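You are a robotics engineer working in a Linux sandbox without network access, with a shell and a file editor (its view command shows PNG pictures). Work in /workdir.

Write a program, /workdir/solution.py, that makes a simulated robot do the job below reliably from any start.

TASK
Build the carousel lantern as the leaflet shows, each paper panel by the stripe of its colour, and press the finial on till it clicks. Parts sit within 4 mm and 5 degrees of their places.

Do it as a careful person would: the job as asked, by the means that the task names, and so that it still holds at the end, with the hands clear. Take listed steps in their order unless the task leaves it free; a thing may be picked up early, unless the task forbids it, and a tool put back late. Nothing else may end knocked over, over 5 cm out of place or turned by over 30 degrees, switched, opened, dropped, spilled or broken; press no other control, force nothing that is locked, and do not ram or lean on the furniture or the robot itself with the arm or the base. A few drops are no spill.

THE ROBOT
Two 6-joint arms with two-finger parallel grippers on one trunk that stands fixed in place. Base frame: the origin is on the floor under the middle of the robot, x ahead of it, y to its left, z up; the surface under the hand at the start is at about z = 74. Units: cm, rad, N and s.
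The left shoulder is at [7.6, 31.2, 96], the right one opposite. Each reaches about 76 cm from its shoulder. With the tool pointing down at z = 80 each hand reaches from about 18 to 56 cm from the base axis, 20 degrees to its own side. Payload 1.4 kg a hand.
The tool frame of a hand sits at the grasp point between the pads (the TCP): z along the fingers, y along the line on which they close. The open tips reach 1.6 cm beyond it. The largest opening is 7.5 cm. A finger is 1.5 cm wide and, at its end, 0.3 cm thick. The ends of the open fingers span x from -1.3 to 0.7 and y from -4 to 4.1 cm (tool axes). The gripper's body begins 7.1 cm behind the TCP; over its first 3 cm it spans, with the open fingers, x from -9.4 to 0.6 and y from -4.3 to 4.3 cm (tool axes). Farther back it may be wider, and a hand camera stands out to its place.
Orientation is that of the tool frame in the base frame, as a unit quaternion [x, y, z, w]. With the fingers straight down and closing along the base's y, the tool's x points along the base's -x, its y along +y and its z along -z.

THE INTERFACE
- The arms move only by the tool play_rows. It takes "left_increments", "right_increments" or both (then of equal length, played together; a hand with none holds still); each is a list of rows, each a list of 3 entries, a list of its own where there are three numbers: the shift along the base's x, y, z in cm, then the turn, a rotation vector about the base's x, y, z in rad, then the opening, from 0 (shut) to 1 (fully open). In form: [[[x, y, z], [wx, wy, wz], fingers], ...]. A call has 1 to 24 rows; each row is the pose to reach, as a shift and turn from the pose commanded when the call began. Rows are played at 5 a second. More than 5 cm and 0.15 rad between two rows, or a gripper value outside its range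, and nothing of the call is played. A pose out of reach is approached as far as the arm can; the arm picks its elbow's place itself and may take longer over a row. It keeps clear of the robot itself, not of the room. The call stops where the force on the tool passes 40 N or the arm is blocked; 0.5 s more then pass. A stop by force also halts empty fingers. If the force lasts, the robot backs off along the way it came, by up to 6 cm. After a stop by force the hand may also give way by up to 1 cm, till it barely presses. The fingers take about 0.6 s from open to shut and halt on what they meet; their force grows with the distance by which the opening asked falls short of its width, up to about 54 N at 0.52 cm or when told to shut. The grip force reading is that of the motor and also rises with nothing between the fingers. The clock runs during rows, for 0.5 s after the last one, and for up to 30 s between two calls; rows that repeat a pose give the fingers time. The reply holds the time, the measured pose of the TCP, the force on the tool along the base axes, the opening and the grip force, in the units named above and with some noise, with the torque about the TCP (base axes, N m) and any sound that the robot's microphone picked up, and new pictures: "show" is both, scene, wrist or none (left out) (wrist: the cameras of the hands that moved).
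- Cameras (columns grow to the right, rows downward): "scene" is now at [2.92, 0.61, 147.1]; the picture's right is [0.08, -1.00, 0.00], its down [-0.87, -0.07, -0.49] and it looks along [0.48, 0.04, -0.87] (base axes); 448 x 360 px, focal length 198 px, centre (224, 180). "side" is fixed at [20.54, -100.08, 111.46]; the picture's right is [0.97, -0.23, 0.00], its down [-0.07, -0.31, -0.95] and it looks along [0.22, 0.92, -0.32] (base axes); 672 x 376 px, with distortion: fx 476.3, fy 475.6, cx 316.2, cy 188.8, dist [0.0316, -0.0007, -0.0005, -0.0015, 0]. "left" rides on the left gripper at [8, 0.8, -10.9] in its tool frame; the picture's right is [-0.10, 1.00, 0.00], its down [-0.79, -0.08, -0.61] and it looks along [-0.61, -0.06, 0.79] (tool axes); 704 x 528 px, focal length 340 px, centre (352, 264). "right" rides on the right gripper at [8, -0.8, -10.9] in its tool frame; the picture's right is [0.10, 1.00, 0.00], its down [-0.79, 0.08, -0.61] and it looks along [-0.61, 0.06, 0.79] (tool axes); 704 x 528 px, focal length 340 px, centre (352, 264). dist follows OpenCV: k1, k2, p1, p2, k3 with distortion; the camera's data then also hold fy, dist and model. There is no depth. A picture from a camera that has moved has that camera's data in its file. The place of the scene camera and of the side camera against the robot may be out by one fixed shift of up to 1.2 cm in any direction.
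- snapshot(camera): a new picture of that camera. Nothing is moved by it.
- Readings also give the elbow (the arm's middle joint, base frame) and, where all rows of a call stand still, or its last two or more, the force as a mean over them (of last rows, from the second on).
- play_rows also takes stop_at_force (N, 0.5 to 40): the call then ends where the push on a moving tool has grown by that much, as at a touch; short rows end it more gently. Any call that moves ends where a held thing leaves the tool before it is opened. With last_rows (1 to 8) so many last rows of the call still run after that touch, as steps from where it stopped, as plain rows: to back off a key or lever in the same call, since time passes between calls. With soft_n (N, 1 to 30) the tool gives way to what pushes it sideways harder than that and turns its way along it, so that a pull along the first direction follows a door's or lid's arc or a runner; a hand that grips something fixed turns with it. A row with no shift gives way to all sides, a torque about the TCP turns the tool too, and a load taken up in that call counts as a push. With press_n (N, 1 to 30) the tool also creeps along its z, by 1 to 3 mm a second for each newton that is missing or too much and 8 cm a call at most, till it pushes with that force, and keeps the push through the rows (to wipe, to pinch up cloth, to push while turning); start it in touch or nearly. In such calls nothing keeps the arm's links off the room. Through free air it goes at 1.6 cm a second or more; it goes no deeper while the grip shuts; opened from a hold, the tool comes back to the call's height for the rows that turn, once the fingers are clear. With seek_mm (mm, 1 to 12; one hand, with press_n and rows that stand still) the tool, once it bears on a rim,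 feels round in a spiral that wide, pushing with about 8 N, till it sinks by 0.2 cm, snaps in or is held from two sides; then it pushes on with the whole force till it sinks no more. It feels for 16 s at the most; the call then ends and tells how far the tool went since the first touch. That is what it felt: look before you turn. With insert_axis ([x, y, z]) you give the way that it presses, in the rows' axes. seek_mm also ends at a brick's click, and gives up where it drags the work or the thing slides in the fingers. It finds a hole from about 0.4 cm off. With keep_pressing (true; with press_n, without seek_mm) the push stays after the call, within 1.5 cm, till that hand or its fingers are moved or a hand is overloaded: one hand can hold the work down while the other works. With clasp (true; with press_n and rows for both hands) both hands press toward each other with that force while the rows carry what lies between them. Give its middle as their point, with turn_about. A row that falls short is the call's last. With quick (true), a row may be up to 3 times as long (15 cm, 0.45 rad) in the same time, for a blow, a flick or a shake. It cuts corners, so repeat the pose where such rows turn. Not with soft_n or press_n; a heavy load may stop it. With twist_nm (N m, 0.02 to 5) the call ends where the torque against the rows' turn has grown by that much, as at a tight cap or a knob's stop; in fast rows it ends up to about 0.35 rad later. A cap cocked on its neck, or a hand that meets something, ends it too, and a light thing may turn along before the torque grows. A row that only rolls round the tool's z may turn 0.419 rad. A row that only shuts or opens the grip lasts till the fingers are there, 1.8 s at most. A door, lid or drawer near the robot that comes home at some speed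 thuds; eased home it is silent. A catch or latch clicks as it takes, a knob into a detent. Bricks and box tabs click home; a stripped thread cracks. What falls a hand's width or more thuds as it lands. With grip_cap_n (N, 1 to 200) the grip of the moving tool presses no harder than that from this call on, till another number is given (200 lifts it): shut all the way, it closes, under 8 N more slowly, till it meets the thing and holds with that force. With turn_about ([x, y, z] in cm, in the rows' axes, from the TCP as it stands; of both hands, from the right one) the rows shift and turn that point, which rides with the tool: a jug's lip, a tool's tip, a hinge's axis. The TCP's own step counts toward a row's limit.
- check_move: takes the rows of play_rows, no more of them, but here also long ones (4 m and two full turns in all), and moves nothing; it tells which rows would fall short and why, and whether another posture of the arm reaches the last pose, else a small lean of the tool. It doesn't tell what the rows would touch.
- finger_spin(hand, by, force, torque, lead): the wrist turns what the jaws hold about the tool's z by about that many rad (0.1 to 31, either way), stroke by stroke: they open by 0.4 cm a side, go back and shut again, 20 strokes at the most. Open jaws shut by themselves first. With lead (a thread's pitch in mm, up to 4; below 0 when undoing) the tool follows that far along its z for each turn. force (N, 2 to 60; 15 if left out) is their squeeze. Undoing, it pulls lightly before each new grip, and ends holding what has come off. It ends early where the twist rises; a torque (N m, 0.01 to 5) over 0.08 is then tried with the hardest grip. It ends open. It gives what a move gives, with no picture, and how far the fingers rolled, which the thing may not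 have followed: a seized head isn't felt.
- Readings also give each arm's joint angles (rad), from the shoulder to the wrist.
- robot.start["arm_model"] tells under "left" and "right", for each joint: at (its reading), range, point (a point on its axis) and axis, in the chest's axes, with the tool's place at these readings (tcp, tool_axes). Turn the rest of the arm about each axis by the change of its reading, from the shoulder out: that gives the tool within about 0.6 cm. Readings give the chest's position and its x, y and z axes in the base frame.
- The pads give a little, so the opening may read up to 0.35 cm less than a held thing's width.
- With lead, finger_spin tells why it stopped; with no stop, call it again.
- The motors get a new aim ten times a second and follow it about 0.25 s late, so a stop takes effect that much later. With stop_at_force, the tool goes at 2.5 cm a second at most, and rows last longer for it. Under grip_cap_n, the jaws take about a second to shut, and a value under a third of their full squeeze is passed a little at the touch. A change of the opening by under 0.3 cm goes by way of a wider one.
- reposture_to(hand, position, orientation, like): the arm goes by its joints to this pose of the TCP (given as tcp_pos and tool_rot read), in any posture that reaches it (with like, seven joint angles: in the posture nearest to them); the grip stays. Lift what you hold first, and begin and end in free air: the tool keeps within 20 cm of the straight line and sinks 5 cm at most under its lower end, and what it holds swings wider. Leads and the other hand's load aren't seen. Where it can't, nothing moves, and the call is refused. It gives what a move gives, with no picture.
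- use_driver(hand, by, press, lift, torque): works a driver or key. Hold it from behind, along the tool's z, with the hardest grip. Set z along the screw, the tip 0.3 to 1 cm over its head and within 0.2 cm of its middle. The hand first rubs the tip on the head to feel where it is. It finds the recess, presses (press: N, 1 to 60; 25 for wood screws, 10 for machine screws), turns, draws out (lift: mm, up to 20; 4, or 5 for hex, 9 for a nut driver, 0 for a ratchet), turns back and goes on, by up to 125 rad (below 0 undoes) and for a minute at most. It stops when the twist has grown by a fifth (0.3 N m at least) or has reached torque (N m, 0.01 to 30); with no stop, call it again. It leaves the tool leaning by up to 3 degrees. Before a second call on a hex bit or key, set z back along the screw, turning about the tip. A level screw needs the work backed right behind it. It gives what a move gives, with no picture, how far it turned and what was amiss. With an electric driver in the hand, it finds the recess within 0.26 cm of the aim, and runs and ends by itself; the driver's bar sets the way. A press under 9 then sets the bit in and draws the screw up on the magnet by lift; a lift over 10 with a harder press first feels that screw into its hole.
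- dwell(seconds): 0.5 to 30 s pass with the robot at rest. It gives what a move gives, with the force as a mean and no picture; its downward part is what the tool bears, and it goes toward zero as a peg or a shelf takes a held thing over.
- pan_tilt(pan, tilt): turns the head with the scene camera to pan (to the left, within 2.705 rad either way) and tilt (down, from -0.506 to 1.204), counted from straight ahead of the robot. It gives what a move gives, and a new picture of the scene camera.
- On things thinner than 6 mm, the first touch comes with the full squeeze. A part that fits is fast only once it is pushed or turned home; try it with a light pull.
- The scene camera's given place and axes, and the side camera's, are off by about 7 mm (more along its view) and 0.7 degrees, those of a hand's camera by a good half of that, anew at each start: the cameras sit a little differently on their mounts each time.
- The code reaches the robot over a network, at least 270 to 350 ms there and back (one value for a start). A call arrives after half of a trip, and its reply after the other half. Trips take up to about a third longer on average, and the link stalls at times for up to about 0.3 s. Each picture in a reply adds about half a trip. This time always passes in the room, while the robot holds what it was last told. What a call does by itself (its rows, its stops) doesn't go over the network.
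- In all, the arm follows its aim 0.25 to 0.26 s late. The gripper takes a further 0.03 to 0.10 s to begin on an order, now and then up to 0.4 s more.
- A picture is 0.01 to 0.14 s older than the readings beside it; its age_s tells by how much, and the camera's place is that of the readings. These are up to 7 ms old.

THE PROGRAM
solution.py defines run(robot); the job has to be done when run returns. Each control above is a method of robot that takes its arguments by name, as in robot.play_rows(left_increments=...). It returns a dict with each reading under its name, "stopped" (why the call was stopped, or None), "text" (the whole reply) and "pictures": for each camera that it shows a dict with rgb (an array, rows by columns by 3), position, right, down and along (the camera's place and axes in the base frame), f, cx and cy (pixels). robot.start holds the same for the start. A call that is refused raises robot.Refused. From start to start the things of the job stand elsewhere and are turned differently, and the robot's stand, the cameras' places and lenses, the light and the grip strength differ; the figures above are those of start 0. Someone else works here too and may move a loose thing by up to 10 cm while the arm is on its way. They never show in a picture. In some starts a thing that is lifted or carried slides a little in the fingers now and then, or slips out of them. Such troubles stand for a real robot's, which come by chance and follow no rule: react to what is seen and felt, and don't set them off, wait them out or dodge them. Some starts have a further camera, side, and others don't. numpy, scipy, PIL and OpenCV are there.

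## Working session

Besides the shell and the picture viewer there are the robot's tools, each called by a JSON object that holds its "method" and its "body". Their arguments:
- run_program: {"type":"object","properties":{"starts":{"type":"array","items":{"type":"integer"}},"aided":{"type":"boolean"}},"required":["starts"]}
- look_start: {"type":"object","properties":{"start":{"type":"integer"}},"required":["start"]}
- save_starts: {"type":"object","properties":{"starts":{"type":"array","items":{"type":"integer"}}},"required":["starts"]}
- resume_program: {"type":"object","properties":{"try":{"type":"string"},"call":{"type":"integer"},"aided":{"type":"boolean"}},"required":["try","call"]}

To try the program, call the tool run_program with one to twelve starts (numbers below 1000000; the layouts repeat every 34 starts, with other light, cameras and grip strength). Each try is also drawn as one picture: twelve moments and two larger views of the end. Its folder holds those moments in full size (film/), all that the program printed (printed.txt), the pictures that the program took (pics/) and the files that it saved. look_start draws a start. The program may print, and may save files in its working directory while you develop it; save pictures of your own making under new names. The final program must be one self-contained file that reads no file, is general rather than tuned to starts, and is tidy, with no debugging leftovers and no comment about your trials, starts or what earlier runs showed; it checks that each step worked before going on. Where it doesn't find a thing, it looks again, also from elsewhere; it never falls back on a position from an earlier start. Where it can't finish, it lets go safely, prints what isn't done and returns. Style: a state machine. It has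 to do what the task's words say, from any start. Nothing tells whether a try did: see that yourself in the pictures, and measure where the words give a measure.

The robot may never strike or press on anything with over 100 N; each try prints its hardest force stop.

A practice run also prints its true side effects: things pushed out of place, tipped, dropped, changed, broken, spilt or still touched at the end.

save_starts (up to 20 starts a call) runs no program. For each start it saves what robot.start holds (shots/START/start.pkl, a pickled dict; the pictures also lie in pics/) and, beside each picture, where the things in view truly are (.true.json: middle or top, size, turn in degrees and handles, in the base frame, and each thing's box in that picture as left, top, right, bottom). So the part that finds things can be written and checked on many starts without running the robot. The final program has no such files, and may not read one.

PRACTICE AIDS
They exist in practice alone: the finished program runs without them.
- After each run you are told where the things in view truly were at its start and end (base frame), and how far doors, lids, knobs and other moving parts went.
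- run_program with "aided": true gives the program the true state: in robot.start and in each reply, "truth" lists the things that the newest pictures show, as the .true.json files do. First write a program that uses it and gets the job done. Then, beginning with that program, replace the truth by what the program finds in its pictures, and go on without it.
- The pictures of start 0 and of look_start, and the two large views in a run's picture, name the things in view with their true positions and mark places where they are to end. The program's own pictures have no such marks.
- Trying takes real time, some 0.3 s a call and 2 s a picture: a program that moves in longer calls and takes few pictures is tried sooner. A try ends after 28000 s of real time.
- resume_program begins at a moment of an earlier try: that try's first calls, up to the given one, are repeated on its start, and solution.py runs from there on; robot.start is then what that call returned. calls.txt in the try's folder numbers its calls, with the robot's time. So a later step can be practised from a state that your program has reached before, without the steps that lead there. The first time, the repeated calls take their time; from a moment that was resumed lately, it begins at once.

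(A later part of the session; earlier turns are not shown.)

```bash
cd /workdir && cat src/parts.py
```

```text
# ---------------------------------------------------------------- the parts, and how they may be held

UNNOTICED = np.array([0.08, 0.08, 0.08, 0.008, 0.008, 0.008])      # how far anything may have shifted unseen
SLIDE = np.array([0.1, 0.03, 0.1, 0.006, 0.04, 0.006])             # how a part shifts between the pads (tool axes)
HOVER = 1.8                                                        # the height over a rim at which a part arrives
SNUG = np.array([0.03, 0.03, 0.01, 0.003, 0.003, 0.02])            # the play of a tenon in its hole
WORKPLACE = np.array([44.0, 0.0, TABLE_Z])                         # the middle of what the hands reach


@contextlib.contextmanager
def supposing(thing, T, is_placed=False):
    """For a while the thing counts as standing at this pose."""
    before = thing.parent, thing.local, thing.is_placed
    thing.parent, thing.local, thing.is_placed = None, T, is_placed
    try:
        yield
    finally:
        thing.parent, thing.local, thing.is_placed = before


def resting(height, count=1, span=2 * math.pi, lean=0.0):
    """A way to rest on a level surface: with the origin this high, leaning so far, and turned in equal steps."""
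    yaws = (np.arange(count) - (count - 1) / 2) * span / count
    return [np.array([pose(height * UP, rot_z(yaw) @ rot_y(lean)) for yaw in yaws])]


class Thing(Body):
    """Something on the table. It is searched for in steps of `step`; its height and tilt vary by `wobble`."""

    proof = GOOD_FIT            # how well its outline has to fit where it is first found
    headings, rolls = 1, 1      # the ways to lie that look alike
    is_small = False            # it is easily mistaken, so it has to be found from near by and from two sides
    on_edge = (0.4, 0.22)       # how it is raised and tilted on uneven ground
    floors = ()                 # what it may stand on, and so does not count as hiding its foot

    def __init__(self, kit, name, shape, rests, step, wobble=(0.003, 1e-4)):
        super().__init__(kit.world, name, shape)
        self.kit, self.rests, self.step, self.wobble = kit, rests, step, wobble
        self.balls = shape_balls(shape)
        self.is_stowed = False      # it stands in a hole or a slot, and moves only with its parent
        self.is_missed = False      # it has to be looked for before it is used
        self.is_placed, self.last_seen = False, None
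        self.home = None            # where a hand has taken it from
        self.hint = None            # the cost and the direction of a first view that a second one has to bear out
        self.slid = HERE            # how far the robot has slid it

    def all_balls(self, T):
        """Balls that fill the thing and its riders when it has this pose."""
        return np.vstack([moved_balls(T @ local, member.balls) for member, local in self.family()])

    def forget(self):
        """It is not where it was thought to be."""
        self.last_seen = self.last_seen if self.hint else self.pose()[:3, 3]
        self.parent, self.local, self.hint, self.is_stowed, self.is_snug = None, None, None, False, False

    def middle(self, T=None):
        return apply(self.pose() if T is None else T, self.balls[:, :3].mean(0))

    def lookalikes(self, T):
        """The poses that colours alone do not tell from this one."""
        if tilt_of(T) < 1.0:
            return [T]
        middle = pose(self.middle(T))
        return [middle @ pose(turn=rot_z(2 * math.pi * k / self.headings)) @ inv(middle) @ T @ pose(turn=rot_z(n * QUARTER))
                for k in range(self.headings) for n in range(self.rolls)]

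    def merit(self, sighting):
        """More than 0 where a sighting shows this thing."""
        return sighting.found - self.proof if sighting.found > self.proof and sighting.colour() > 0.25 else 0.0

    def on_the_level(self, shift, turn, wobble):
        """The covariance of a move over the surface that the thing stands on."""
        return self.spread((shift, shift, wobble[0], wobble[1], wobble[1], turn), pose(self.pose()[:3, 3]))

    def leeway(self):
        """Covariances of how it may have moved since it was last seen: as a rule, and at worst."""
        return self.on_the_level(0.08, 0.008, (0.003, 1e-4)), self.on_the_level(1.2, 0.1, self.wobble)

    def is_sure(self):
        base = self.kit.base
        return (self.is_known() and base.is_known() and self.hint is None
                and np.trace(self.world.doubt(base, self)[:3, :3]) < 0.45 ** 2)


class Grip:
    """A tool pose in a part's frame that puts the pads, this far beyond the TCP, on a point."""

    def __init__(self, point, yaw, pitch, depth, cost=0.0, roll=0):
        R = down(yaw * DEGREE, pitch * DEGREE, roll * DEGREE)
        self.pose, self.cost = pose(np.array(point, float) - depth * R[:, 2], R), cost + abs(roll) / 6


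class Part(Thing):
    """A piece of the lantern. Its `tips` go `entry` deep into its place; it is lifted by `lift` to come free."""

    sides, width, spare, force = 24, 1.0, 2.4, 54
    lift, entry, tips = 2.0, 1.0, [(0.0, 0.0, 0.0)]
    aim = (0.08, 0.08, 0.2, 0.03, 0.03, 0.3)      # how well it is lined up over its place
    glide = 0.3                                   # it may be let go this high, and slides home by itself
    ways_in = ("plain", "stir")
    fits_snugly, has_flanks = False, True

    def __init__(self, kit, name, shape, rests, step=0.8, wobble=(0.03, 0.005)):
        super().__init__(kit, name, shape, rests, step, wobble)
        self.turns = [pose(turn=rot_z(2 * math.pi * k / self.sides)) for k in range(self.sides)]
        self.mouth = pose(np.mean(self.tips, 0))
        self.bad_holds = []
        body = Solids([(shape, HERE)])
        hand = kit.rig.arms[0].hand_balls(self.width + self.spare)
        self.grips = [g for g in self.ways_to_hold() if body.gap(moved_balls(g.pose, hand)) > 0.25]

    def ways_to_hold(self):
        raise NotImplementedError

    def places(self):
        """The poses in which the part may end."""
        raise NotImplementedError

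    def next_places(self):
        return self.places()

    def bearers(self):
        """The things to be measured when the part goes to its place."""
        return [self.kit.base]

    def rise(self):
        """How far it has to be lifted to come free."""
        return max(self.lift, self.entry + 1.0) if self.parent is self.kit.base else self.lift

    def heights(self, slack):
        """How high over its place it is let go and is brought in; with slack (up to 1) the two are nearer together."""
        return slack * self.glide, self.entry + HOVER * (1.0 - slack / 2)

    def squared(self, hold):
        """What becomes of a hold when the pads have centred the part and turned it square to themselves."""
        across = hold[:3, 1] * [1.0, 1.0, 0.0]
        across = unit(across if self.sides > 4 else across * (np.abs(across) == np.abs(across).max()))
        R, pads = rot(np.cross(hold[:3, 1], across)) @ hold[:3, :3], apply(hold, UP)
        return pose(pads - (pads @ across) * across - R[:, 2], R)

    def come_square(self, arm):
        """Takes in that the part lies flat between the pads of the hand that holds it."""
        hold = self.squared(inv(self.local))
        pads = pose(apply(hold, UP), np.array([np.cross(hold[:3, 1], UP), hold[:3, 1], UP]).T)
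        A = adjoint(inv(pads))
        firmness = np.square([0.0, 1 / 0.06, 0.0, self.has_flanks / 0.012, 0.0, (self.sides <= 4) / 0.012])
        self.world.measure(arm, self, inv(hold), (A.T * firmness) @ A, np.zeros(6))

    def regain(self, picture):
        """Searches a picture for the held part, over all the ways in which it may have slid between the pads."""
        local, pads, sightings = self.local, pose(UP), []
        steps = (0.0, -0.6, 0.6, -1.2, 1.2)
        for x, z, turn in itertools.product(steps, steps, (0.0, -0.2, 0.2)):
            self.local = pads @ pose((x, 0.0, z), rot_y(turn)) @ inv(pads) @ local
            sightings.append(Sighting(picture, self, self.spread(2.2 * SLIDE, self.parent.tool)))
        self.local = local
        best = max(sightings, key=lambda sighting: sighting.is_telling and sighting.matched * sighting.found)
        log('    regain', self.name, best.found, best.is_telling and best.matched, sightings[0].found, sightings.index(best))  #D
        if not best.is_telling or best.found < (0.75 if picture.camera is self.parent.camera else 0.55):
            return False
        self.world.loosen(self, 8 * SLIDE, self.parent.tool)
        best.take_in(False)
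        return True

    def vagueness(self):
        """How unsure it is where the tips are over the base: the largest level deviation, and its bearing."""
        doubt = self.world.doubt(self.kit.base, self)
        levers = [self.pose()[:2, :3] @ np.hstack([np.eye(3), -hat(np.array(tip))]) for tip in self.tips]
        sizes, ways = np.linalg.eigh(np.mean([lever @ doubt @ lever.T for lever in levers], 0))
        return math.sqrt(sizes[1]), math.atan2(ways[1, 1], ways[0, 1])

    def nearest_place(self, goal):
        """The end pose, as now known, that is most like this one."""
        place = min(self.places(), key=lambda T: distance(T, goal))
        if self.sides > 4:
            return place @ pose(turn=rot_z(yaw_of(inv(place) @ goal)))
        return min((place @ turn for turn in self.turns), key=lambda T: angle(T, goal))

    def is_like(self, T):
        """Whether it has about this pose."""
        return (np.linalg.norm(self.middle(T) - self.middle()) < 2.0
                and min(angle(T @ turn, self.pose()) for turn in self.turns) < 0.45)

    def over(self, goal):
        """How far the tips are from where they belong: the most that one is off to the side, and too high."""
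        miss = apply(inv(goal) @ self.pose(), self.tips) - self.tips
        return float(np.hypot(miss[:, 0], miss[:, 1]).max()), float(miss[:, 2].max())

    def is_in(self, goal):
        aside, height = self.over(goal)
        return aside < 0.35 and height < self.entry - 0.27

    def is_right(self):
        """Whether it sits in its place, with a margin to what is asked."""
        goal = self.nearest_place(self.pose())
        return (max(distance(goal, self.pose()), np.linalg.norm(self.middle(goal) - self.middle())) < 0.33
                and angle(goal, self.pose()) < 4.5 * DEGREE)

    def leeway(self):
        unnoticed = self.spread(UNNOTICED)
        if isinstance(self.parent, Arm):
            slide = self.spread(SLIDE, self.parent.tool)
            return slide + 0.1 * unnoticed, 30 * slide
        if self.is_stowed:
            return (0.1 * unnoticed, 0 * unnoticed) if self.is_snug else (unnoticed, 9 * unnoticed)
        return unnoticed, self.on_the_level(1.0, 0.1, self.on_edge)


class Light(Part):
    sides, width, spare, force, entry = 36, 3.6, 2.0, 30, WELL_DEPTH
    proof, is_small = 0.76, True
    aim = (0.08, 0.08, 0.2, 0.04, 0.04, 0.3)

    def ways_to_hold(self):
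        return [Grip((0, 0, 1.25 + 0.004 * abs(pitch)), 0, pitch, 1.2, abs(pitch - 20) / 20, roll)
                for pitch in (-30, -15, 0, 15, 28, 38, 46) for roll in (0, -9, 9, -17, 17)]

    def places(self):
        wells = [self.kit.base.pose() @ pose((0, y, -WELL_DEPTH)) for y in (-WELL, WELL)]
        taken = [light.pose() for light in self.kit.lights if light.is_placed and light is not self]
        return [well for well in wells if all(distance(well, T) > 2.5 for T in taken)]


class Spindle(Part):
    width, lift, entry, tips = 1.6, TENON + 1.0, TENON, [(0.0, 0.0, -TENON)]
    ways_in, fits_snugly = ("stir",), True
    headings, is_small = 2, True

    def ways_to_hold(self):
        return [Grip((0, 0, 1.9), 0, pitch, 0.6, abs(pitch - 28) / 20) for pitch in (-30, -15, 15, 28, 38, 46, 78)]

    def places(self):
        return [self.kit.base.pose()]


class Carousel(Part):
    width, lift, entry, tips = 1.4, 4.5, 1.5, [(0.0, 0.0, -1.5)]

    def ways_to_hold(self):
        return [Grip((0, 0, 1.3), 0, pitch, 0.9, abs(pitch - 15) / 20) for pitch in (0, 15, 28, 38, 46)]

    def places(self):
        return [pose(apply(self.kit.spindle.pose(), SPINDLE_HEIGHT * UP), self.kit.base.pose()[:3, :3])]

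    def bearers(self):
        return [self.kit.base, self.kit.spindle]


class Post(Part):
    sides, width, spare, lift, entry, tips = 1, 1.8, 2.0, TENON + 1.0, TENON, [(0.0, 0.0, -TENON)]
    aim = (0.08, 0.08, 0.2, 0.03, 0.03, 0.025)
    ways_in, fits_snugly, glide = ("stir", "stir", "lean"), True, 0.5
    headings, rolls, is_small = 2, 4, True

    def ways_to_hold(self):
        return [Grip((0, 0, z), yaw, pitch, 0.3, z / 5 + abs(pitch - 28) / 25) for yaw in (0, 90, 180, 270)
                for z in (4, 6.5, 9, 11.5) for pitch in (-70, -55, -40, -20, 0, 15, 28, 40, 52, 65, 78)]

    def places(self):
        sockets = [self.kit.base.pose() @ pose(turn=rot_z(k * QUARTER)) @ pose((-SOCKET, SOCKET, 0)) for k in range(4)]
        taken = [post.pose() for post in self.kit.posts if post.is_placed and post is not self]
        return [socket for socket in sockets if all(distance(socket, T) > 2.5 for T in taken)]

    def next_places(self):
        """The socket that is hardest to get at from the rack's side, while few posts are in the way."""
        side = math.copysign(0.5, self.kit.rack.pose()[1, 3])
        return [max(self.places(), key=lambda T: T[0, 3] - side * T[1, 3])]


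class Panel(Part):
    sides, width, spare, lift, entry = 2, 0.35, 2.4, 3.6, POST_HEIGHT
    tips = [(0.0, -PANEL_HALF, 0.0), (0.0, PANEL_HALF, 0.0)]
    aim = (0.06, 0.08, 0.2, 0.015, 0.03, 0.008)
    ways_in, glide = ("plain", "rock", "plain", "stir"), 1.0

    def __init__(self, kit, colour):
        super().__init__(kit, colour + " panel", panel_shape(colour), resting(0.17, 24, lean=QUARTER), 1.2)
        self.colour = colour

    def ways_to_hold(self):
        by_top = [Grip((0, y, PANEL_HEIGHT - 0.7), 90, pitch, 0.8, abs(y) / 4 + abs(pitch - 15) / 40)
                  for y in (-4.5, -2.2, 0, 2.2, 4.5) for pitch in (-45, -30, -15, 0, 15, 30, 45, 55, 65, 75)]
        by_side = [Grip((0, 0.7 - PANEL_HALF, z), 90, pitch, 0.8, 2.0) for z in (4, 7, 10) for pitch in (40, 60, 85, 115)]
        return by_top + by_side

    def places(self):
        return [self.kit.base.pose() @ pose(turn=rot_z(STRIPES.index(self.colour) * QUARTER)) @ pose((SOCKET, 0, 0))]


class Frame(Part):
    sides, width, spare, lift, entry = 4, 1.8, 2.4, 2.5, 1.3
    tips = [(x, y, 0.0) for x in (-SOCKET, SOCKET) for y in (-SOCKET, SOCKET)]
    aim = (0.1, 0.1, 0.2, 0.015, 0.015, 0.01)

    def ways_to_hold(self):
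        return [Grip((x, 0, 0.62 + 0.003 * pitch), 0, pitch, 1.25, abs(pitch - 10) / 20)
                for x in (-3.1, 2.4) for pitch in (0, 12, 24, 36)]

    def places(self):
        return [self.kit.base.pose() @ pose((0, 0, POST_HEIGHT))]


class Finial(Part):
    width, spare, entry, glide, has_flanks = 2.8, 2.0, 1.0, 0.0, False
    headings, is_small, on_edge = 12, True, (0.35, 0.03)

    def merit(self, sighting):
        return sighting.found and 0.5 * (sighting.found + sighting.outline.stands_out() - 1.12 - 0.1 * tilt_of(self.pose()))

    def ways_to_hold(self):
        return [Grip((0, 0, 2.05), 0, pitch, depth, abs(pitch - 10) / 20 + 6.0 * (depth - 0.8))
                for pitch in range(-105, 121, 15) for depth in (0.8, 1.25)]

    def places(self):
        return [self.kit.frame.pose() @ pose((0, 0, FRAME_THICKNESS))]

    def bearers(self):
        return [self.kit.base, self.kit.frame]


class Bar(Part):
    """The rack's bar, which holds the posts and serves as a handle."""

    sides, width, spare, lift = 2, 3.2, 2.0, 0.0

    def ways_to_hold(self):
        return [Grip((x, 0, 1.35), 0, pitch, 0.9, abs(pitch - 20) / 20)
                for x in (-9.5, -5.8, 0, 5.8, 9.5) for pitch in (0, 15, 28, 40)]


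class Kit:
    """All things on the table, and the search for them in a picture."""

    def __init__(self, rig):
        self.rig, self.world = rig, rig.world
        self.trunk = Body(self.world, "trunk", trunk_shape())
        self.world.put(self.trunk, HERE, np.zeros(6))
        self.table = Thing(self, "table", table_shape(), resting(0.0, 5, 0.25), 2.0)
        self.table.proof = FAIR_FIT
        self.leaflet = Thing(self, "leaflet", leaflet_shape(), resting(0.0, 9, 0.9, 0.49), 2.0, (0.3, 0.02))
        self.base = Thing(self, "base", base_shape(), resting(BASE_TOP - TABLE_Z, 36), 1.5)
        self.rack = Thing(self, "rack", rack_shape(), resting(BOARD_TOP - TABLE_Z, 36), 1.5)
        self.tray = Thing(self, "tray", tray_shape(), resting(BOARD_TOP - TABLE_Z, 9, 1.2), 1.5)
        self.lights = [Light(self, "tea light %d" % k, light_shape(), resting(0.0)) for k in (1, 2)]
        self.spindle = Spindle(self, "spindle", spindle_shape(), resting(0.8, 24, lean=QUARTER))
        self.carousel = Carousel(self, "carousel", carousel_shape(), resting(5.8) + resting(3.6), 1.0, (0.7, 0.06))
        self.posts = [Post(self, "post %d" % k, post_shape(), resting(0.9, 36, lean=QUARTER)) for k in (1, 2, 3, 4)]
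        self.panels = [Panel(self, colour) for colour in RACK_ORDER]
        self.frame = Frame(self, "top frame", frame_shape(), resting(0.9, 12, QUARTER), 1.0, (0.4, 0.05))
        self.finial = Finial(self, "finial", finial_shape(), resting(0.0) + resting(1.4, 8, lean=QUARTER))
        self.finial.floors = (self.trunk, self.table, self.tray)
        self.steps = [self.lights, [self.spindle], [self.carousel], self.posts, self.panels, [self.frame], [self.finial]]
        self.steps = [list(s) for s in self.steps]  #D
        self.parts = [part for step in self.steps for part in step]

        self.stow(Bar(self, "rack's bar", bar_shape(), []), self.rack, pose((0, BAR_Y, 0)), 0.1 * SNUG)
        self.stow(self.spindle, self.rack, pose((*SPINDLE_AT, TENON + 0.05)), 1.3 * SNUG)
        for post, x in zip(self.posts, RACK_SLOTS):
            self.stow(post, self.rack, pose((x, BAR_Y, TENON + 0.05)), 1.3 * SNUG)
        self.stow_panels()

    def stow(self, part, parent, local, sigma, is_snug=True):
        self.world.put(part, local, sigma, parent)
        part.is_stowed, part.is_snug = True, is_snug

    def stow_panels(self):
        for panel, x in zip(self.panels, RACK_SLOTS):
            self.stow(panel, self.rack, pose((x, PANEL_Y, 0)), (0.08, 0.12, 0.02, 0.002, 0.03, 0.01), False)

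    def sort_panels(self, picture):
        """Tells by their colours which panel stands in which slot of the rack."""
        slots = np.array([inv(picture.camera.pose()) @ panel.pose() for panel in self.panels])
        scores = {panel: picture.colour_score(panel.shape.spots[panel.shape.spots[:, 2] > 10], slots, 1.0)
                  for panel in self.panels}
        self.panels[:] = max(itertools.permutations(self.panels),
                             key=lambda order: sum(scores[panel][k] for k, panel in enumerate(order)))
        log('  order', [p.colour for p in self.panels], np.array([scores[p] for p in self.panels]))  #D
        self.stow_panels()

    def fix(self, part):
        """The part is in its place for good."""
        if part.fits_snugly:
            self.stow(part, self.base, inv(self.base.pose()) @ part.nearest_place(part.pose()), SNUG)
        part.is_placed = part.is_stowed = True

    def to_do(self):
        return [part for part in self.parts if not part.is_placed]

    def next_parts(self):
        """What is left of the first step that is not done."""
        steps = [[part for part in step if not part.is_placed] for step in self.steps]
        return next((step for step in steps if step), [])

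    def loose(self):
        """What stands about by itself, the big things first."""
        parts = [part for part in self.parts if not part.is_stowed and not isinstance(part.parent, Arm)]
        return [self.base, self.rack, self.tray] + parts

    def loose_near(self, point):
        return [thing for thing in self.loose() if thing.is_known()
                and balls_gap(moved_balls(thing.pose(), thing.balls), np.array([[*point[:2], TABLE_Z, 0.0]])) < 13.0]

    def usual_place(self, thing):
        """Where a thing that has not been seen yet is looked for first."""
        board = self.rack if thing in self.lights else self.tray
        is_near_board = isinstance(thing, Part) and board.is_known()
        return (3 * board.pose()[:3, 3] + WORKPLACE) / 4 if is_near_board else WORKPLACE

    def on_the_table(self, points):
        if not self.table.is_known():
            return np.ones(len(points), bool)
        return (np.abs(apply(inv(self.table.pose()), points)[:, :2]) < TABLE_HALF).all(1)

    def grid(self, step, centre=None):
        """Points of the table within the robot's view, or near a point."""
        low, high = ((17, -75), (85, 62)) if centre is None else (centre[:2] - 13, centre[:2] + 13)
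        points = np.mgrid[low[0]:high[0]:step, low[1]:high[1]:step, TABLE_Z:TABLE_Z + 1].reshape(3, -1).T
        return points[self.on_the_table(points)]

    def carriers(self, thing, points):
        """For points of the table: the height of the surface that this thing would find there, and whose it is."""
        heights, owners = np.full(len(points), TABLE_Z), np.full(len(points), None)
        boards = [(self.tray, BOARD_HALF), (self.rack, BOARD_HALF)]
        for carrier, half in boards + [(self.base, BASE_HALF)] * (thing.home is not None):
            if isinstance(thing, Part) and carrier.is_known():
                on = (np.abs(apply(inv(carrier.pose()), points)[:, :2]) < half).all(1)
                heights[on], owners[on] = carrier.pose()[2, 3], carrier
        return heights, owners

    def resting_poses(self, thing, rest, points):
        """The poses in which a thing rests in this way at these points of the table."""
        points = np.column_stack([points[:, :2], self.carriers(thing, points)[0]])
        poses = np.tile(rest, (len(points), 1, 1))
        poses[:, :3, 3] += np.repeat(points, len(rest), 0)
        return poses

    def beside(self, thing):
        """The solids of all else that stands on the table."""
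        return Solids([(b.shape, b.pose()) for b in self.world.things()
                       if not b.rides_on(thing) and b not in (self.table, self.trunk)])

    def free_spots(self, thing, step):
        """Points a little over the table and what lies on it, where there is room for a thing."""
        points, others = self.grid(step), self.beside(thing)
        points[:, 2] = self.carriers(thing, points)[0] + 1.7
        return points[[others.gap(np.array([[*point, 0.0]])) > 1.0 for point in points]]

    def guesses(self, picture, thing, centre=None):
        """The likeliest poses of a thing by the colours in a picture, where no other thing stands; the best first."""
        others, points, found = self.beside(thing), self.grid(thing.step, centre), []

        def is_possible(T):
            balls = moved_balls(T, thing.balls)
            return not isinstance(thing, Part) or (others.gap(balls) > -0.9 and picture.frames(balls[:, :3]).all())

        for rest in thing.rests:
            some = picture.likeliest(thing, self.resting_poses(thing, rest, points), thing.step, is_possible)
            log('    guess', thing.name, [(round(s, 2), *T[:2, 3].round().tolist()) for s, T in some])  #D
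            found += [(score, T) for score, T in some if score > 0.7 * some[0][0]]
        return [T for _, T in sorted(found, key=lambda guess: -guess[0])]

    def best_sighting(self, picture, thing, centre):
        """The best of all guesses by its outline: cost, pose, sighting and what the thing stands on."""
        options = []
        guesses = [T for T in self.guesses(picture, thing, centre) if picture.overlooks(T[:3, 3]) or not thing.is_small]
        for T in itertools.chain(*map(thing.lookalikes, guesses)):
            heights, owners = self.carriers(thing, around(thing.middle(T), 1.7))
            wobble = np.maximum(thing.wobble, thing.on_edge) if np.ptp(heights) > 0.1 else thing.wobble
            with supposing(thing, T):
                sighting = Sighting(picture, thing, thing.on_the_level(thing.step, 0.12, wobble))
                merit = thing.merit(sighting)
            if merit > 0.0:
                log('      try', T[:3, 3], np.degrees(tilt_of(T)), sighting.found, merit)  #D
                options.append((0.06 * tilt_of(T) - merit, T, sighting, owners[-1]))
        return cheapest(options)

    def discover(self, picture, thing, centre=None):
        """Searches a picture for a thing and measures it; the world stays as it is if the thing is not found."""
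        cost, *found = self.best_sighting(picture, thing, centre)
        if not found:
            return False
        (T, sighting, owner), hint = found, thing.hint
        before, ray = hint and thing.pose(), unit(T[:3, 3] - picture.camera.pose()[:3, 3])
        if hint and cost > hint[0] + 0.1 * (distance(before, T) < 6.0) and not thing.is_like(picture.camera.pose() @ sighting.seen):
            return False
        self.world.put(thing, T, np.zeros(6))
        sighting.take_in(True)
        if owner in (self.rack, self.base):
            self.world.attach(thing, owner)
        if not (hint and thing.is_like(before)):
            thing.hint = (cost, ray) if thing.is_small else None
        elif ray @ hint[1] < 0.94:
            thing.hint = None
        log('    FOUND', thing.name, sighting.found, cost, thing.hint is None, show(thing.pose()))  #D
        return True

    def spot(self, picture, thing):
        """Measures a thing where it is thought to be or, if it is loose and not there, nearby."""
        if not thing.is_known():
            return self.discover(picture, thing)
        if thing.hint and self.discover(picture, thing):
            return True
        found = picture.locate(thing)
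        if found is False and isinstance(thing.parent, Arm):
            return thing.regain(picture)
        if found is False and thing in self.loose() and not thing.hint:
            return self.discover(picture, thing, thing.pose()[:3, 3])
        return found
```

```bash
cd /workdir && cat src/vision.py src/world.py; grep -n "def trunk_shape" -A22 src/shapes.py; cat t59.py; cat src/debug.py
```

```text
# ---------------------------------------------------------------- pictures

def tone_match(hsv, tone):
    """How well (0 to 1) colours fit tones, given as rows of TONE_TABLE."""
    off = np.abs((hsv[..., 0] - tone[..., 0] + 180.0) % 360.0 - 180.0)
    fit = np.minimum((tone[..., 1] - off) / 6.0,
                     np.minimum(hsv[..., 1] - tone[..., 2], hsv[..., 2] - tone[..., 4]) / 0.1)
    fit = np.minimum(fit, np.minimum(tone[..., 3] - hsv[..., 1], tone[..., 5] - hsv[..., 2]) / 0.1)
    return np.clip(fit + 0.5, 0.0, 1.0)


def open_ended(table):
    table = table.copy()
    table[:, [2, 4]] -= table[:, [2, 4]] <= 0.0
    table[:, [3, 5]] += table[:, [3, 5]] >= 1.0
    return table


TONE_LIMITS = open_ended(TONE_TABLE)
LEAST_OUTLINE, SEARCH_REACH = 45.0, 40.0      # pixels
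SURPRISE = 25.0                               # the misfit beyond which a thing counts as moved
FAIR_FIT, GOOD_FIT, FINE_FIT = 0.4, 0.62, 0.72      # shares of an outline that lie on edges of the picture
SEAMED = TONE_NAMES.index("gold")             # an edge with this tone on both sides is only a seam
NEAREST = 6.5                                 # nearer edges are not used


def sample(image, uv, border=0.0):
    uv = uv.astype(np.float32)
    return cv2.remap(image, uv[..., 0], uv[..., 1], cv2.INTER_LINEAR, borderValue=border)


def camera_pose(data):
    axes = np.array([data["right"], data["down"], data["along"]], float).T
    return pose(data["position"], Rotation.from_matrix(axes).as_matrix())


class Picture:
    """A picture, and the finding and measuring of things in it."""

    def __init__(self, world, camera, data, grey_part):
        self.world, self.camera = world, camera
        self.focal, self.centre = data["f"], np.array([data["cx"] - 0.5, data["cy"] - 0.5])
        rgb = np.asarray(data["rgb"], np.float32) / 255.0
        self.size = np.array(rgb.shape[1::-1])
        grey = self.project(apply(inv(camera.pose()), grey_part))
        cast = np.median(sample(rgb, np.clip(grey, 1, self.size - 2)[None])[0], 0) + 0.02
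        burnt = np.clip((rgb.min(2, keepdims=True) - 0.85) / 0.1, 0.0, 1.0)
        self.rgb = rgb * (burnt + (1 - burnt) * np.clip(cast[1] / cast, 0.87, 1.15) ** 0.8).astype(np.float32)
        self.hsv = cv2.cvtColor(self.rgb, cv2.COLOR_RGB2HSV)
        self.maps = {}

    def project(self, points):
        return points[..., :2] / np.maximum(points[..., 2:], 0.5) * self.focal + self.centre

    def inside(self, uv, border=4):
        return ((uv > border) & (uv < self.size - 1 - border)).all(-1)

    def tone_map(self, tone, blur):
        key = (tone, round(blur, 1))
        if key not in self.maps:
            if (tone, 0) not in self.maps:
                self.maps[tone, 0] = tone_match(self.hsv, TONE_LIMITS[tone])
            self.maps[key] = cv2.GaussianBlur(self.maps[tone, 0], (0, 0), max(blur, 0.3))
        return self.maps[key]

    def hidden(self, points, body):
        """Which of these points the arms hide, or things other than this body and its riders."""
        eye = self.camera.pose()[:3, 3]
        others = Solids([(b.shape, b.pose()) for b in self.world.things() if not b.rides_on(body) and b not in body.floors])
        balls = np.vstack([arm.balls() for arm in self.world.arms])
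        balls = balls[np.linalg.norm(balls[:, :3] - eye, axis=1) > balls[:, 3] + 2.5]
        return others.hide(points, eye, 0.04) | balls_hide(balls, points, eye, 0.15)

    def frames(self, points):
        seen = apply(inv(self.camera.pose()), points)
        return self.inside(self.project(seen), 10) & (seen[:, 2] > 6.0)

    def overlooks(self, points):
        """Which of these points are near enough, and seen steeply enough, to tell a small part there."""
        rays = self.camera.pose()[:3, 3] - points
        length = np.linalg.norm(rays, axis=-1)
        return (length < 46.0) & (rays[..., 2] > 0.42 * length)

    # ---- the search by colour

    def colour_score(self, spots, poses, blur):
        """For many poses of a body in the camera's frame: how well its spots' colours fit (up to 1)."""
        score = np.zeros(len(poses))
        for k in range(0, len(poses), 10000):
            some = poses[k:k + 10000].astype(np.float32)
            uv = self.project(spots[:, :3].astype(np.float32) @ some[:, :3, :3].transpose(0, 2, 1) + some[:, None, :3, 3])
            for tone in np.unique(spots[:, 3]).astype(int):
                alike = spots[:, 3] == tone
                score[k:k + 10000] += sample(self.tone_map(tone, blur), uv[:, alike], 0.1) @ spots[alike, 4]
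        return score / np.maximum(spots[:, 4], 0.0).sum()

    def likeliest(self, body, poses, step, is_possible, count=4):
        """The few possible poses, some steps apart, at which the colours fit best and the body would be in sight."""
        seen, spots = inv(self.camera.pose()) @ poses, spots_of(body)
        own = spots[spots[:, 4] > 0, :3]
        middles = seen[:, :3, :3] @ own.mean(0) + seen[:, :3, 3]
        framed = self.inside(self.project(middles)) & (middles[:, 2] > 6.0)
        if not framed.any():
            return []
        poses, middles, found = poses[framed], middles[framed], []
        score = self.colour_score(spots, seen[framed], min(0.3 * step * self.focal / np.median(middles[:, 2]), 5.0))
        for _ in range(60):
            k = score.argmax()
            if len(found) == count or score[k] < 0.25:
                break
            is_fit = is_possible(poses[k]) and self.hidden(apply(poses[k], own), body).mean() < 0.7
            found += [(float(score[k]), poses[k])] * bool(is_fit)
            score[np.linalg.norm(middles - middles[k], axis=1) < 2.0 * is_fit + 1.1 * step] = 0.0
        return found

    def colour_fit(self, spots, seen, doubt):
        """The best fit by colour near a pose in the camera's frame, and its score."""
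        root = np.linalg.cholesky(doubt)
        g = np.eye(3)[:2] @ seen[:3, :3] * self.focal / max(seen[2, 3], 5.0)
        rows = np.vstack([np.hstack([np.tile(v, (len(spots), 1)), np.cross(spots[:, :3], v)]) for v in g]) @ root
        spread = rows.T @ rows / len(rows)
        width = max(math.sqrt(np.trace(spread)) / 2, 1.0)
        tries = RANDOM.normal(size=(1500, 6)) * 1.3
        while True:
            twists = tries @ root.T
            poses = np.tile(np.eye(4), (len(tries), 1, 1))
            poses[:, :3, :3] = Rotation.from_rotvec(twists[:, 3:]).as_matrix()
            poses[:, :3, 3] = twists[:, :3] + np.cross(twists[:, 3:], twists[:, :3]) / 2
            poses = seen @ poses
            score = self.colour_score(spots, poses, min(width / 2, 6.0) if width > 1.0 else 0.5)
            order = np.argsort(0.004 * np.square(tries).sum(1) - score)
            if width <= 1.0:
                return poses[order[0]], float(score[order[0]])
            width /= 1.4
            jitter = np.linalg.cholesky(np.linalg.inv(4 * np.eye(6) + 3 * spread / width ** 2))
            tries = np.repeat(tries[order[:25]], 24, 0) + RANDOM.normal(size=(600, 6)) @ jitter.T

    # ---- the measuring by edges

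    def outline(self, body, seen):
        """The edge points of a body and its snug riders that are in sight when it has this pose in the camera's frame."""
        eye, family, edges = inv(seen)[:3, 3], body.family(), []
        for k, (member, T) in enumerate(family):
            if member is body or member.is_snug:
                own = member.shape.edges(apply(inv(T), eye))
                edges.append(np.hstack([apply(T, own[:, :3]), own[:, 3:6] @ T[:3, :3].T, own[:, 6:9] @ T[:3, :3].T,
                                        own[:, 9:] + [0, 300 * k]]))
        edges = np.vstack(edges)
        edges = edges[~Solids([(member.shape, T) for member, T in family]).hide(edges[:, :3], eye, -0.015)]
        points, whole = apply(seen, edges[:, :3]), np.linalg.norm(edges[:, 3:6], axis=1).sum()
        edges = edges[self.inside(self.project(points)) & (np.linalg.norm(points, axis=1) > NEAREST) & (points[:, 2] > 3.0)]
        edges = edges[~self.hidden(apply(self.camera.pose() @ seen, edges[:, :3]), body)]
        return Outline(self, edges, seen, np.linalg.norm(edges[:, 3:6], axis=1).sum() / max(whole, 1e-6))

    def fit(self, body, prior, doubt):
        """The body's pose in the camera's frame by its edges, with the outline there; None if it is out of sight."""
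        seen, search = prior, doubt
        outline = self.outline(body, seen)
        if outline.length() < LEAST_OUTLINE:
            return None
        if outline.spread(search) > SEARCH_REACH / 3:
            spots = spots_of(body)
            spots = spots[~self.hidden(apply(self.camera.pose() @ prior, spots[:, :3]), body)]
            if np.maximum(spots[:, 4], 0.0).sum() > 3.0:
                seen = self.colour_fit(spots, seen, doubt)[0]
                search = np.linalg.inv(np.linalg.inv(doubt) + outline.stiffness() / 3.0 ** 2)
                outline = self.outline(body, seen)
        for _ in range(2):
            if outline.length() >= LEAST_OUTLINE and outline.spread(search) > 1.0:
                seen = seen @ screw(outline.best_shift(search, SEARCH_REACH))
                search = np.linalg.inv(np.linalg.inv(search) + outline.stiffness() / 1.0 ** 2)
                outline = self.outline(body, seen)
        if outline.length() < LEAST_OUTLINE:
            return None
        firmness = np.linalg.inv(doubt)
        for width in (1.6, 1.2, 0.9, 0.7):
            information, pull, _ = outline.match(width)
            seen = seen @ screw(np.linalg.solve(information + firmness, pull + firmness @ unscrew(inv(seen) @ prior)))
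            outline = Outline(self, outline.edges, seen, outline.share)
        return seen, outline

    def locate(self, body):
        """Measures a body where it is thought to be, give or take its leeway, and updates the world with it.

        Gives True if it is there, False if it is not, and None where too little of it is in sight.
        """
        near, far = body.leeway()
        sighting = Sighting(self, body, near)
        if sighting.seen is None:
            return None
        if sighting.is_telling and (sighting.found < GOOD_FIT or sighting.has_moved):
            wider = Sighting(self, body, near + far)
            better = 1.1 if wider.far < 4.5 else 2.0
            if wider.is_telling and wider.found > FINE_FIT and wider.matched > better * sighting.matched:
                sighting = wider
        self.last = (sighting.found, sighting.surprise, sighting.matched / max(sighting.found, 0.01), sighting.share, sighting.far)  #D
        if not sighting.is_telling and (sighting.has_moved or sighting.found < GOOD_FIT):
            return None
        if sighting.found < (GOOD_FIT if sighting.has_moved else FAIR_FIT):
            return False
        sighting.take_in(sighting.has_moved)
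        return True


def spots_of(body):
    """The coloured spots of a body and its riders."""
    return np.vstack([np.hstack([apply(T, member.shape.spots[:, :3]), member.shape.spots[:, 3:]])
                      for member, T in body.family()])


class Sighting:
    """What a picture tells of a body that may have moved by so much (a covariance) since it was last seen."""

    def __init__(self, picture, body, leeway):
        self.picture, self.body, self.leeway = picture, body, leeway
        self.seen, self.found, self.far, self.is_telling = None, 0.0, 0.0, False
        prior = inv(picture.camera.pose()) @ body.pose()
        doubt = body.world.doubt(picture.camera, body)
        fit = picture.fit(body, prior, doubt + leeway)
        if fit is not None:
            self.seen, outline = fit
            self.outline = outline
            self.information, self.pull, self.found = outline.match(0.7)
            told = self.information @ unscrew(inv(prior) @ self.seen) + self.pull
            step = np.linalg.solve(self.information + np.linalg.inv(doubt + leeway), told)
            surprise = told @ (step - np.linalg.solve(self.information + np.linalg.inv(doubt), told))
            self.has_moved, self.matched = surprise > SURPRISE, self.found * outline.length()
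            self.far = math.sqrt(step @ np.linalg.solve(doubt + leeway, step))      # in standard deviations
            self.is_telling = outline.length() > LEAST_OUTLINE * (1.5 if outline.share > 0.3 else 11.0)
            self.surprise, self.share = surprise, outline.share  #D

    def colour(self):
        """How well the colours fit where the outline was found."""
        spots = spots_of(self.body)
        points = apply(self.picture.camera.pose() @ self.seen, spots[:, :3])
        spots = spots[self.picture.frames(points) & ~self.picture.hidden(points, self.body)]
        return float(self.picture.colour_score(spots, self.seen[None], 0.5)[0]) if (spots[:, 4] > 0).any() else 0.0

    def take_in(self, has_moved):
        world, slots = self.body.world, self.body.slots
        if has_moved:
            world.covariance[slots, slots] += self.leeway
        world.measure(self.picture.camera, self.body, self.seen, self.information, self.pull)


class Outline:
    """Edge points as a picture shows them, and how they would move with the body."""

    def __init__(self, picture, edges, seen, share):
        self.picture, self.edges, self.share = picture, edges, share      # share: how much of the body is in sight
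        R, points = seen[:3, :3], apply(seen, edges[:, :3])
        self.uv = picture.project(points)
        along = (picture.project(points + 0.01 * edges[:, 3:6] @ R.T) - self.uv) * 100.0
        self.step = np.linalg.norm(along, axis=1) + 1e-9
        self.along = along / self.step[:, None]
        self.normal = self.along[:, ::-1] * [-1.0, 1.0]
        inward = picture.project(points + 0.01 * edges[:, 6:9] @ R.T) - self.uv
        self.normal *= np.where((inward * self.normal).sum(1) < 0.0, -1.0, 1.0)[:, None]
        tilt = -(self.normal * points[:, :2]).sum(1) / points[:, 2]
        g = np.column_stack([self.normal, tilt]) @ R * (picture.focal / points[:, 2:])
        self.rows = np.hstack([g, np.cross(edges[:, :3], g)])
        self.scale = picture.focal / points[:, 2]
        self.flaw = np.square(0.012 * self.scale)      # the shape's own error, in square pixels
        self.number = np.unique(edges[:, 10], return_inverse=True)[1]
        self.weight = np.minimum(self.step, 5.0) / np.maximum(self.crowd(), 1.0) ** 3

    def crowd(self):
        """More than 1 for points that lie too near to another edge to be told from it."""
        crowd = np.ones(len(self.uv))
        if len(self.uv):
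            i, j = cKDTree(self.uv).query_pairs(5.0, output_type="ndarray").T
            close = ((self.number[i] != self.number[j]) & (np.abs((self.along[i] * self.along[j]).sum(1)) > 0.9)
                     & (np.abs(((self.uv[i] - self.uv[j]) * self.normal[i]).sum(1)) < 2.2))
            crowd[i[close]] = crowd[j[close]] = 2.0
        return crowd

    def length(self):
        return float(self.weight.sum())

    def stands_out(self):
        """The share of the outline that has the seamed tone on the inner side alone."""
< truncated lines 284-295 >
...and how much it looks like this edge."""
        pad = int(round(2.0 / step))
        count = int(math.ceil(reach / step))
        offsets = np.arange(-count - pad, count + pad + 1) * step
        uv = self.uv[some, None] + offsets[:, None] * self.normal[some, None]
        colours = sum(sample(self.picture.rgb, uv + shift * self.along[some, None]) for shift in (-1.2, 0, 1.2)) / 3
        rise = colours[:, pad + 1:len(offsets) - pad + 1] - colours[:, pad - 1:-pad - 1]
        contrast = np.linalg.norm(rise, axis=2) / (2 * step) * self.picture.inside(uv[:, pad:-pad], 1)
        tones = self.edges[some, 9, None].astype(int)
        fits = tone_match(cv2.cvtColor(colours, cv2.COLOR_RGB2HSV), TONE_LIMITS[tones])
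        tone = (0.3 + 0.7 * fits[:, 2 * pad:]) * (1.0 - 0.7 * fits[:, :-2 * pad] * (tones == SEAMED))
        peak = contrast >= cv2.dilate(contrast, np.ones((1, 3), np.uint8))
        self.blind = (colours.min((1, 2)) > 0.85) | (colours.max((1, 2)) < 0.07)
        return offsets[pad:-pad], contrast, peak * contrast / (contrast + 0.03) * tone

    def best_shift(self, doubt, reach):
        """The twist within this doubt that lays the outline best on the picture's edges."""
        some = np.unique(np.searchsorted(np.cumsum(self.weight), (np.arange(220) + 0.5) * self.length() / 220))
        root = np.linalg.cholesky(doubt)
        rows = self.rows[some] @ root
        width = min(self.spread(doubt), reach / 3)
        offsets, _, likeness = self.profiles(3.5 * width + 2.0, 1.0, some)
        likeness = np.square(likeness).astype(np.float32)
        spread = rows.T @ rows / len(rows)
        tries = np.vstack([np.zeros(6), RANDOM.normal(size=(2500, 6)) * 1.2])
        width = max(width / 2.5, 0.8)
        while True:
            span = int(2 * width) + 1
            padded = np.pad(likeness, ((0, 0), (span, span)))
            table = np.max([padded[:, k:k + len(offsets)] * math.exp(-0.5 * ((k - span) / width) ** 2)
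                            for k in range(2 * span + 1)], 0)
            at = np.clip(np.rint(tries @ rows.T - offsets[0]).astype(int), 0, len(offsets) - 1)
            score = table[np.arange(len(rows)), at].mean(1) - 0.004 * np.square(tries).sum(1)
            best = tries[np.argsort(-score)[:30]]
            if width <= 0.6:
                return root @ best[0]
            width /= 1.35
            jitter = np.linalg.cholesky(np.linalg.inv(4 * np.eye(6) + 2 * spread / width ** 2))
            tries = np.vstack([best, np.repeat(best, 25, 0) + RANDOM.normal(size=(750, 6)) @ jitter.T])

    def match(self, width):
        """What the nearest edges in the picture tell of the pose, and the share of points that have one."""
        offsets, contrast, likeness = self.profiles(2.5 * width + 0.5, 0.5)
        at = (likeness * np.exp(-0.5 * (offsets / (1.5 * width)) ** 2))[:, 1:-1].argmax(1) + 1
        k = np.arange(len(at))
        a, b, c = contrast[k, at - 1], contrast[k, at], contrast[k, at + 1]
        self.miss = offsets[at] + np.clip(0.25 * (a - c) / np.minimum(a - 2 * b + c, -1e-6), -0.3, 0.3)
        self.sure = np.clip((likeness[k, at] - 0.1) / 0.3, 0.0, 1.0)
        weight = self.weight * self.sure / (1 + (self.miss / (0.6 * width)) ** 2) ** 2 / (4.0 * (0.35 ** 2 + self.flaw))
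        rows = np.column_stack([self.rows, self.miss])
        shared = np.zeros((self.number.max() + 1, 7))
        np.add.at(shared, self.number, rows * weight[:, None])
        common = 0.25 ** 2 + np.bincount(self.number, self.flaw) / np.bincount(self.number)
        total = (rows.T * weight) @ rows - (shared.T / (np.bincount(self.number, weight) + 1 / common)) @ shared
        hits = self.sure * (np.abs(self.miss) < 0.9)
        found = float(self.weight @ hits / (self.weight @ (1 - 0.7 * self.blind * (1 - hits))))
        return total[:6, :6], total[:6, 6], found


# ---------------------------------------------------------------- the estimate of where everything is

STATE_SIZE = 200


class Body:
    """A thing with an uncertain pose, which rides with its parent."""

    def __init__(self, world, name, shape=None):
        self.world, self.name, self.shape = world, name, shape
        self.parent, self.local = None, None
        self.is_snug = False      # it sits so firmly in its parent that the two are measured as one
        self.slots = world.reserve(self, 6)

    def pose(self):
        return self.local if self.parent is None else self.parent.pose() @ self.local

    def jacobian(self):
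        J = np.zeros((6, STATE_SIZE)) if self.parent is None else self.parent.jacobian()
        J[:, self.slots] += adjoint(self.pose())
        return J

    def correct(self, step):
        if self.local is not None:
            self.local = self.local @ screw(step[self.slots])

    def is_known(self):
        return self.local is not None and (not isinstance(self.parent, Body) or self.parent.is_known())

    def rides_on(self, node):
        return self is node or self.parent is node or (isinstance(self.parent, Body) and self.parent.rides_on(node))

    def family(self):
        """The body and all that rides on it, each with its pose in the body's frame."""
        riders = [n for n in self.world.nodes if isinstance(n, Body) and n.parent is self and n.local is not None]
        return [(self, HERE)] + [(b, rider.local @ T) for rider in riders for b, T in rider.family()]

    def spread(self, sigma, about=None):
        """The covariance, in the body's axes, of shifts and turns along the axes of a pose, or its own."""
        A = np.eye(6) if about is None else adjoint(inv(self.pose()) @ about)
        return (A * np.square(sigma)) @ A.T


class World:
    """One Kalman filter over the errors of both arms, their cameras and all things."""

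    def __init__(self):
        self.covariance = np.zeros((STATE_SIZE, STATE_SIZE))
        self.nodes, self.arms, self.used = [], [], 0

    def reserve(self, node, size):
        self.nodes.append(node)
        self.used += size
        return slice(self.used - size, self.used)

    def things(self):
        return [n for n in self.nodes if isinstance(n, Body) and n.shape is not None and n.is_known()]

    def put(self, body, local, sigma, parent=None, about=None):
        body.parent, body.local, body.is_snug = parent, local, False
        self.covariance[body.slots, :] = 0.0
        self.covariance[:, body.slots] = 0.0
        self.loosen(body, sigma, about)

    def loosen(self, body, sigma, about=None):
        self.covariance[body.slots, body.slots] += body.spread(sigma, about)

    def attach(self, body, parent):
        """From now on the body rides with this parent; where it is stays as known."""
        F = np.eye(STATE_SIZE)
        F[body.slots] = self.sensitivity(parent, body)
        body.local = body.pose() if parent is None else inv(parent.pose()) @ body.pose()
        body.parent, body.is_snug = parent, False
        self.covariance = F @ self.covariance @ F.T

    @staticmethod
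    def sensitivity(seen_from, body):
        J = body.jacobian() if seen_from is None else body.jacobian() - seen_from.jacobian()
        return adjoint(inv(body.pose())) @ J

    def doubt(self, seen_from, body):
        """The covariance of a body's pose against another node, in the body's axes."""
        H = self.sensitivity(seen_from, body)
        return H @ self.covariance @ H.T + np.diag([1e-6] * 3 + [1e-9] * 3)

    def measure(self, seen_from, body, seen, information, pull):
        """Takes in that the body was seen near the pose `seen`, with this information about it."""
        total = np.zeros(STATE_SIZE)
        for _ in range(3):
            H = self.sensitivity(seen_from, body)
            here = body.pose() if seen_from is None else inv(seen_from.pose()) @ body.pose()
            PH = self.covariance @ H.T
            gain = PH @ np.linalg.inv(np.eye(6) + information @ H @ PH)
            step = gain @ (pull + information @ (unscrew(inv(here) @ seen) + H @ total)) - total
            for node in self.nodes:
                node.correct(step)
            total += step
        self.covariance -= gain @ information @ PH.T
        self.covariance = (self.covariance + self.covariance.T) / 2


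class Solids:
    """The boxes and drums of some bodies, ready for tests of distance and of sight."""

    def __init__(self, placed):
        rows = [np.zeros((0, 16))]
        for shape, T in placed:
            back = inv(T)
            turn = np.tile(back[:3, :3].ravel(), (len(shape.solids), 1))
            rows.append(np.hstack([turn, back[:3, 3] - shape.solids[:, :3], shape.solids[:, 3:]]))
        rows = np.vstack(rows)
        self.turn, self.offset = rows[:, :9].reshape(-1, 3, 3), rows[:, 9:12, None]
        self.half, self.is_round = rows[:, 12:15, None], rows[:, 15] > 0

    def gap(self, balls):
        """The least room between these solids and some balls (x, y, z, radius)."""
        if len(self.half) == 0 or len(balls) == 0:
            return 99.0
        p = np.abs(self.turn @ balls[:, :3].T + self.offset)
        p[self.is_round, 0] = np.hypot(p[self.is_round, 0], p[self.is_round, 1])
        p[self.is_round, 1] = 0.0
        p -= self.half
        outside = np.sqrt(np.square(np.maximum(p, 0.0)).sum(1))
        return float((outside + np.minimum(p.max(1), 0.0) - balls[:, 3]).min())

    def hide(self, points, eye, grow):
        p = self.turn @ points.T + self.offset
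        d = self.turn @ (eye - points).T + 1e-9
        half = np.maximum(self.half + grow, 1e-3)
        near, far = (-half * np.sign(d) - p) / d, (half * np.sign(d) - p) / d
        p, d = p[self.is_round, :2], d[self.is_round, :2]
        a, b = (d * d).sum(1), (p * d).sum(1)
        root = b * b - a * ((p * p).sum(1) - half[self.is_round, 0] ** 2)
        root = np.sign(root) * np.sqrt(np.abs(root))
        near[self.is_round, 0], far[self.is_round, 0] = (-b - root) / a, (root - b) / a
        near, far = near.max(1), far.min(1)
        return ((near < far) & (far > 0.0) & (near < 1.0)).any(0)


def balls_hide(balls, points, eye, grow):
    rays = points - eye
    length = np.linalg.norm(rays, axis=1)
    centres = balls[:, :3] - eye
    along = np.clip(centres @ (rays / length[:, None]).T, 0.0, None)
    reach = np.minimum(along, length)
    apart = np.square(centres).sum(1)[:, None] - 2 * along * reach + reach * reach
    return (apart < np.square(balls[:, 3:] + grow)).any(0)
328:def trunk_shape():
329-    """The robot's trunk, and the level in front of it that the hands stay above."""
330-    s = Shape()
331-    s.box((17, -110, 60), (110, 110, TABLE_Z - 0.2))
332-    s.box((-10, -47, 79.2), (16.9, 47, 87.4))
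333-    s.box((-3, -3, 86), (3, 3, 135))
334-    for y in (-30, 30):
335-        s.drum(4.5, 86, 100, (6, y))
336-    return s.done()
exec(open('off.py').read())
import re
rows=[];P=collections.Counter()
for run in sorted(glob.glob('runs/01[45]_start*')):
    L=open(run+'/log.txt').read().splitlines();cur=None;last=None
    for l in L:
        w=l.split()
        if len(w)<2: continue
        if w[1]=='PIC': last=int(w[2])
        if w[1]=='way' and w[4]=='1' and w[2]!='inf': cur=dict(run=run[5:].replace('start',''),t=w[0],cost=float(w[2]),slack=float(w[6]),fits=0,pic=None)
        if w[1]=='==' and w[2]=='PASS_ON': P['pass']+=1;passing=True
        elif w[1]=='==' and w[2]=='RECOVER' and passing: P['fail']+=1;passing=False;print(run,prev)
        elif w[1]=='==': passing=False
        prev=l
        if cur:
            if w[1]=='==' and w[2] in('FIT',): cur['name']=' '.join(w[3:-2]);cur['fits']+=1;cur['pic']=cur['pic'] or last
            if w[1]=='TROUBLE' or (w[1]=='==' and w[2]=='CHOOSE'):
                cur['end']=l[l.find('(')+2:-2] if w[1]=='TROUBLE' else 'ok'
                if cur['pic'] and 'panel' in cur['name']:
                    st=pickle.loads(zlib.decompress(open(f"{run}/p{cur['pic']:03d}.pkl",'rb').read()))['state']
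                    loc=[b[2] for b in st['bodies'] if b[0]==cur['name']][0];h=inv(loc)
                    cur['tilt']=np.degrees(math.acos(-h[2,2]));cur['sg']=np.sign(h[2,0]);cur['y']=apply(h,np.array([0,0,.8]));rows.append(cur)
                cur=None
print(P)
for r in sorted(rows,key=lambda r:r['tilt']*r['sg']):
    if r['end']!='ok' or r['fits']>1 or r['tilt']>42: print(r['run'],r['t'],r['name'][:5],'pitch %.0f'%(r['tilt']*r['sg']),r['y'][1:].round(1),'cost',r['cost'],'sl',r['slack'],'fits',r['fits'],r['end'][-28:])
print(len(rows),collections.Counter((int(r['tilt']*r['sg']//15*15),r['end']=='ok') for r in rows))

import traceback as _tb, pickle as _pk, os as _os, time as _time, zlib as _zl
_LOG=open('log.txt','a')
_T=[0.0];_N=[0]
def log(*a):
    with np.printoptions(precision=1,suppress=True,linewidth=200):
        print('%4.0f'%_T[0],*[('%.2f'%x if isinstance(x,float) else x) for x in a],file=_LOG,flush=True)
def show(T):
    return 'mm[%.1f %.1f %.1f] deg[%.1f %.1f %.1f]'%(*10*T[:3,3],*np.degrees(rotvec(T[:3,:3])))
def dump_state(rig):
    w=rig.world
    return dict(P=w.covariance.copy(),arms=[dict(errors=a.errors.copy(),read=a.read,play=a.play,opening=a.opening,aim=a.aim,trail=a.trail.copy(),lean=a.lean,grip=a.grip,held=a.held and a.held.name) for a in rig.arms],
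        bodies=[(n.name,None if n.parent is None else getattr(n.parent,'name',None) or n.parent.hand,n.local,n.slots.start) for n in w.nodes if isinstance(n,Body)])
def instrument(robot):
    class Spy:
        Refused=getattr(robot,'Refused',Exception);start=robot.start;rig=None;calls=0;truth=None
        def __getattr__(s,name):
            def f(**k):
                s.calls+=1;r=getattr(robot,name)(**k)
                if 't' in r: _T[0]=r['t']
                if name=='snapshot': s.data=r['pictures'][k['camera']];s.cam=k['camera'];s.truth=r.get('truth')
                else:
                    ex=[l for l in r['text'].split('\n') if l and not l.startswith(('left_','right_','chest','head','t:','right joints','left joints','right joints allow','left joints allow'))]
                    if ex or r.get('stopped'): log('NOTE call',s.calls,name,ex,r.get('stopped'))
                return r
            return f
    spy=Spy();init=Picture.__init__;loc=Picture.locate
    def pinit(self,world,*a):
        init(self,world,*a);_N[0]+=1;self.n=_N[0]
        open('p%03d.pkl'%self.n,'wb').write(_zl.compress(_pk.dumps(dict(cam=spy.cam,data={k:v for k,v in spy.data.items() if k!='rgb'},state=dump_state(world.arms[0].rig),rgb=spy.data['rgb'] if spy.cam=='scene' else None,call=spy.calls,truth=spy.truth)),1))
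        log('  PIC',self.n,spy.cam,'call',spy.calls)
    def ploc(self,body,*a,**k):
        M=inv(self.camera.pose())@body.pose();f=loc(self,body,*a,**k)
        if f is not None: log('    see' if f else '    MISS',body.name,'%.2f chi %.0f len %.0f sh %.2f far %.1f'%self.last,show(inv(M)@inv(self.camera.pose())@body.pose()) if f else '')
        return f
    Picture.__init__=pinit;Picture.locate=ploc
    return spy
```

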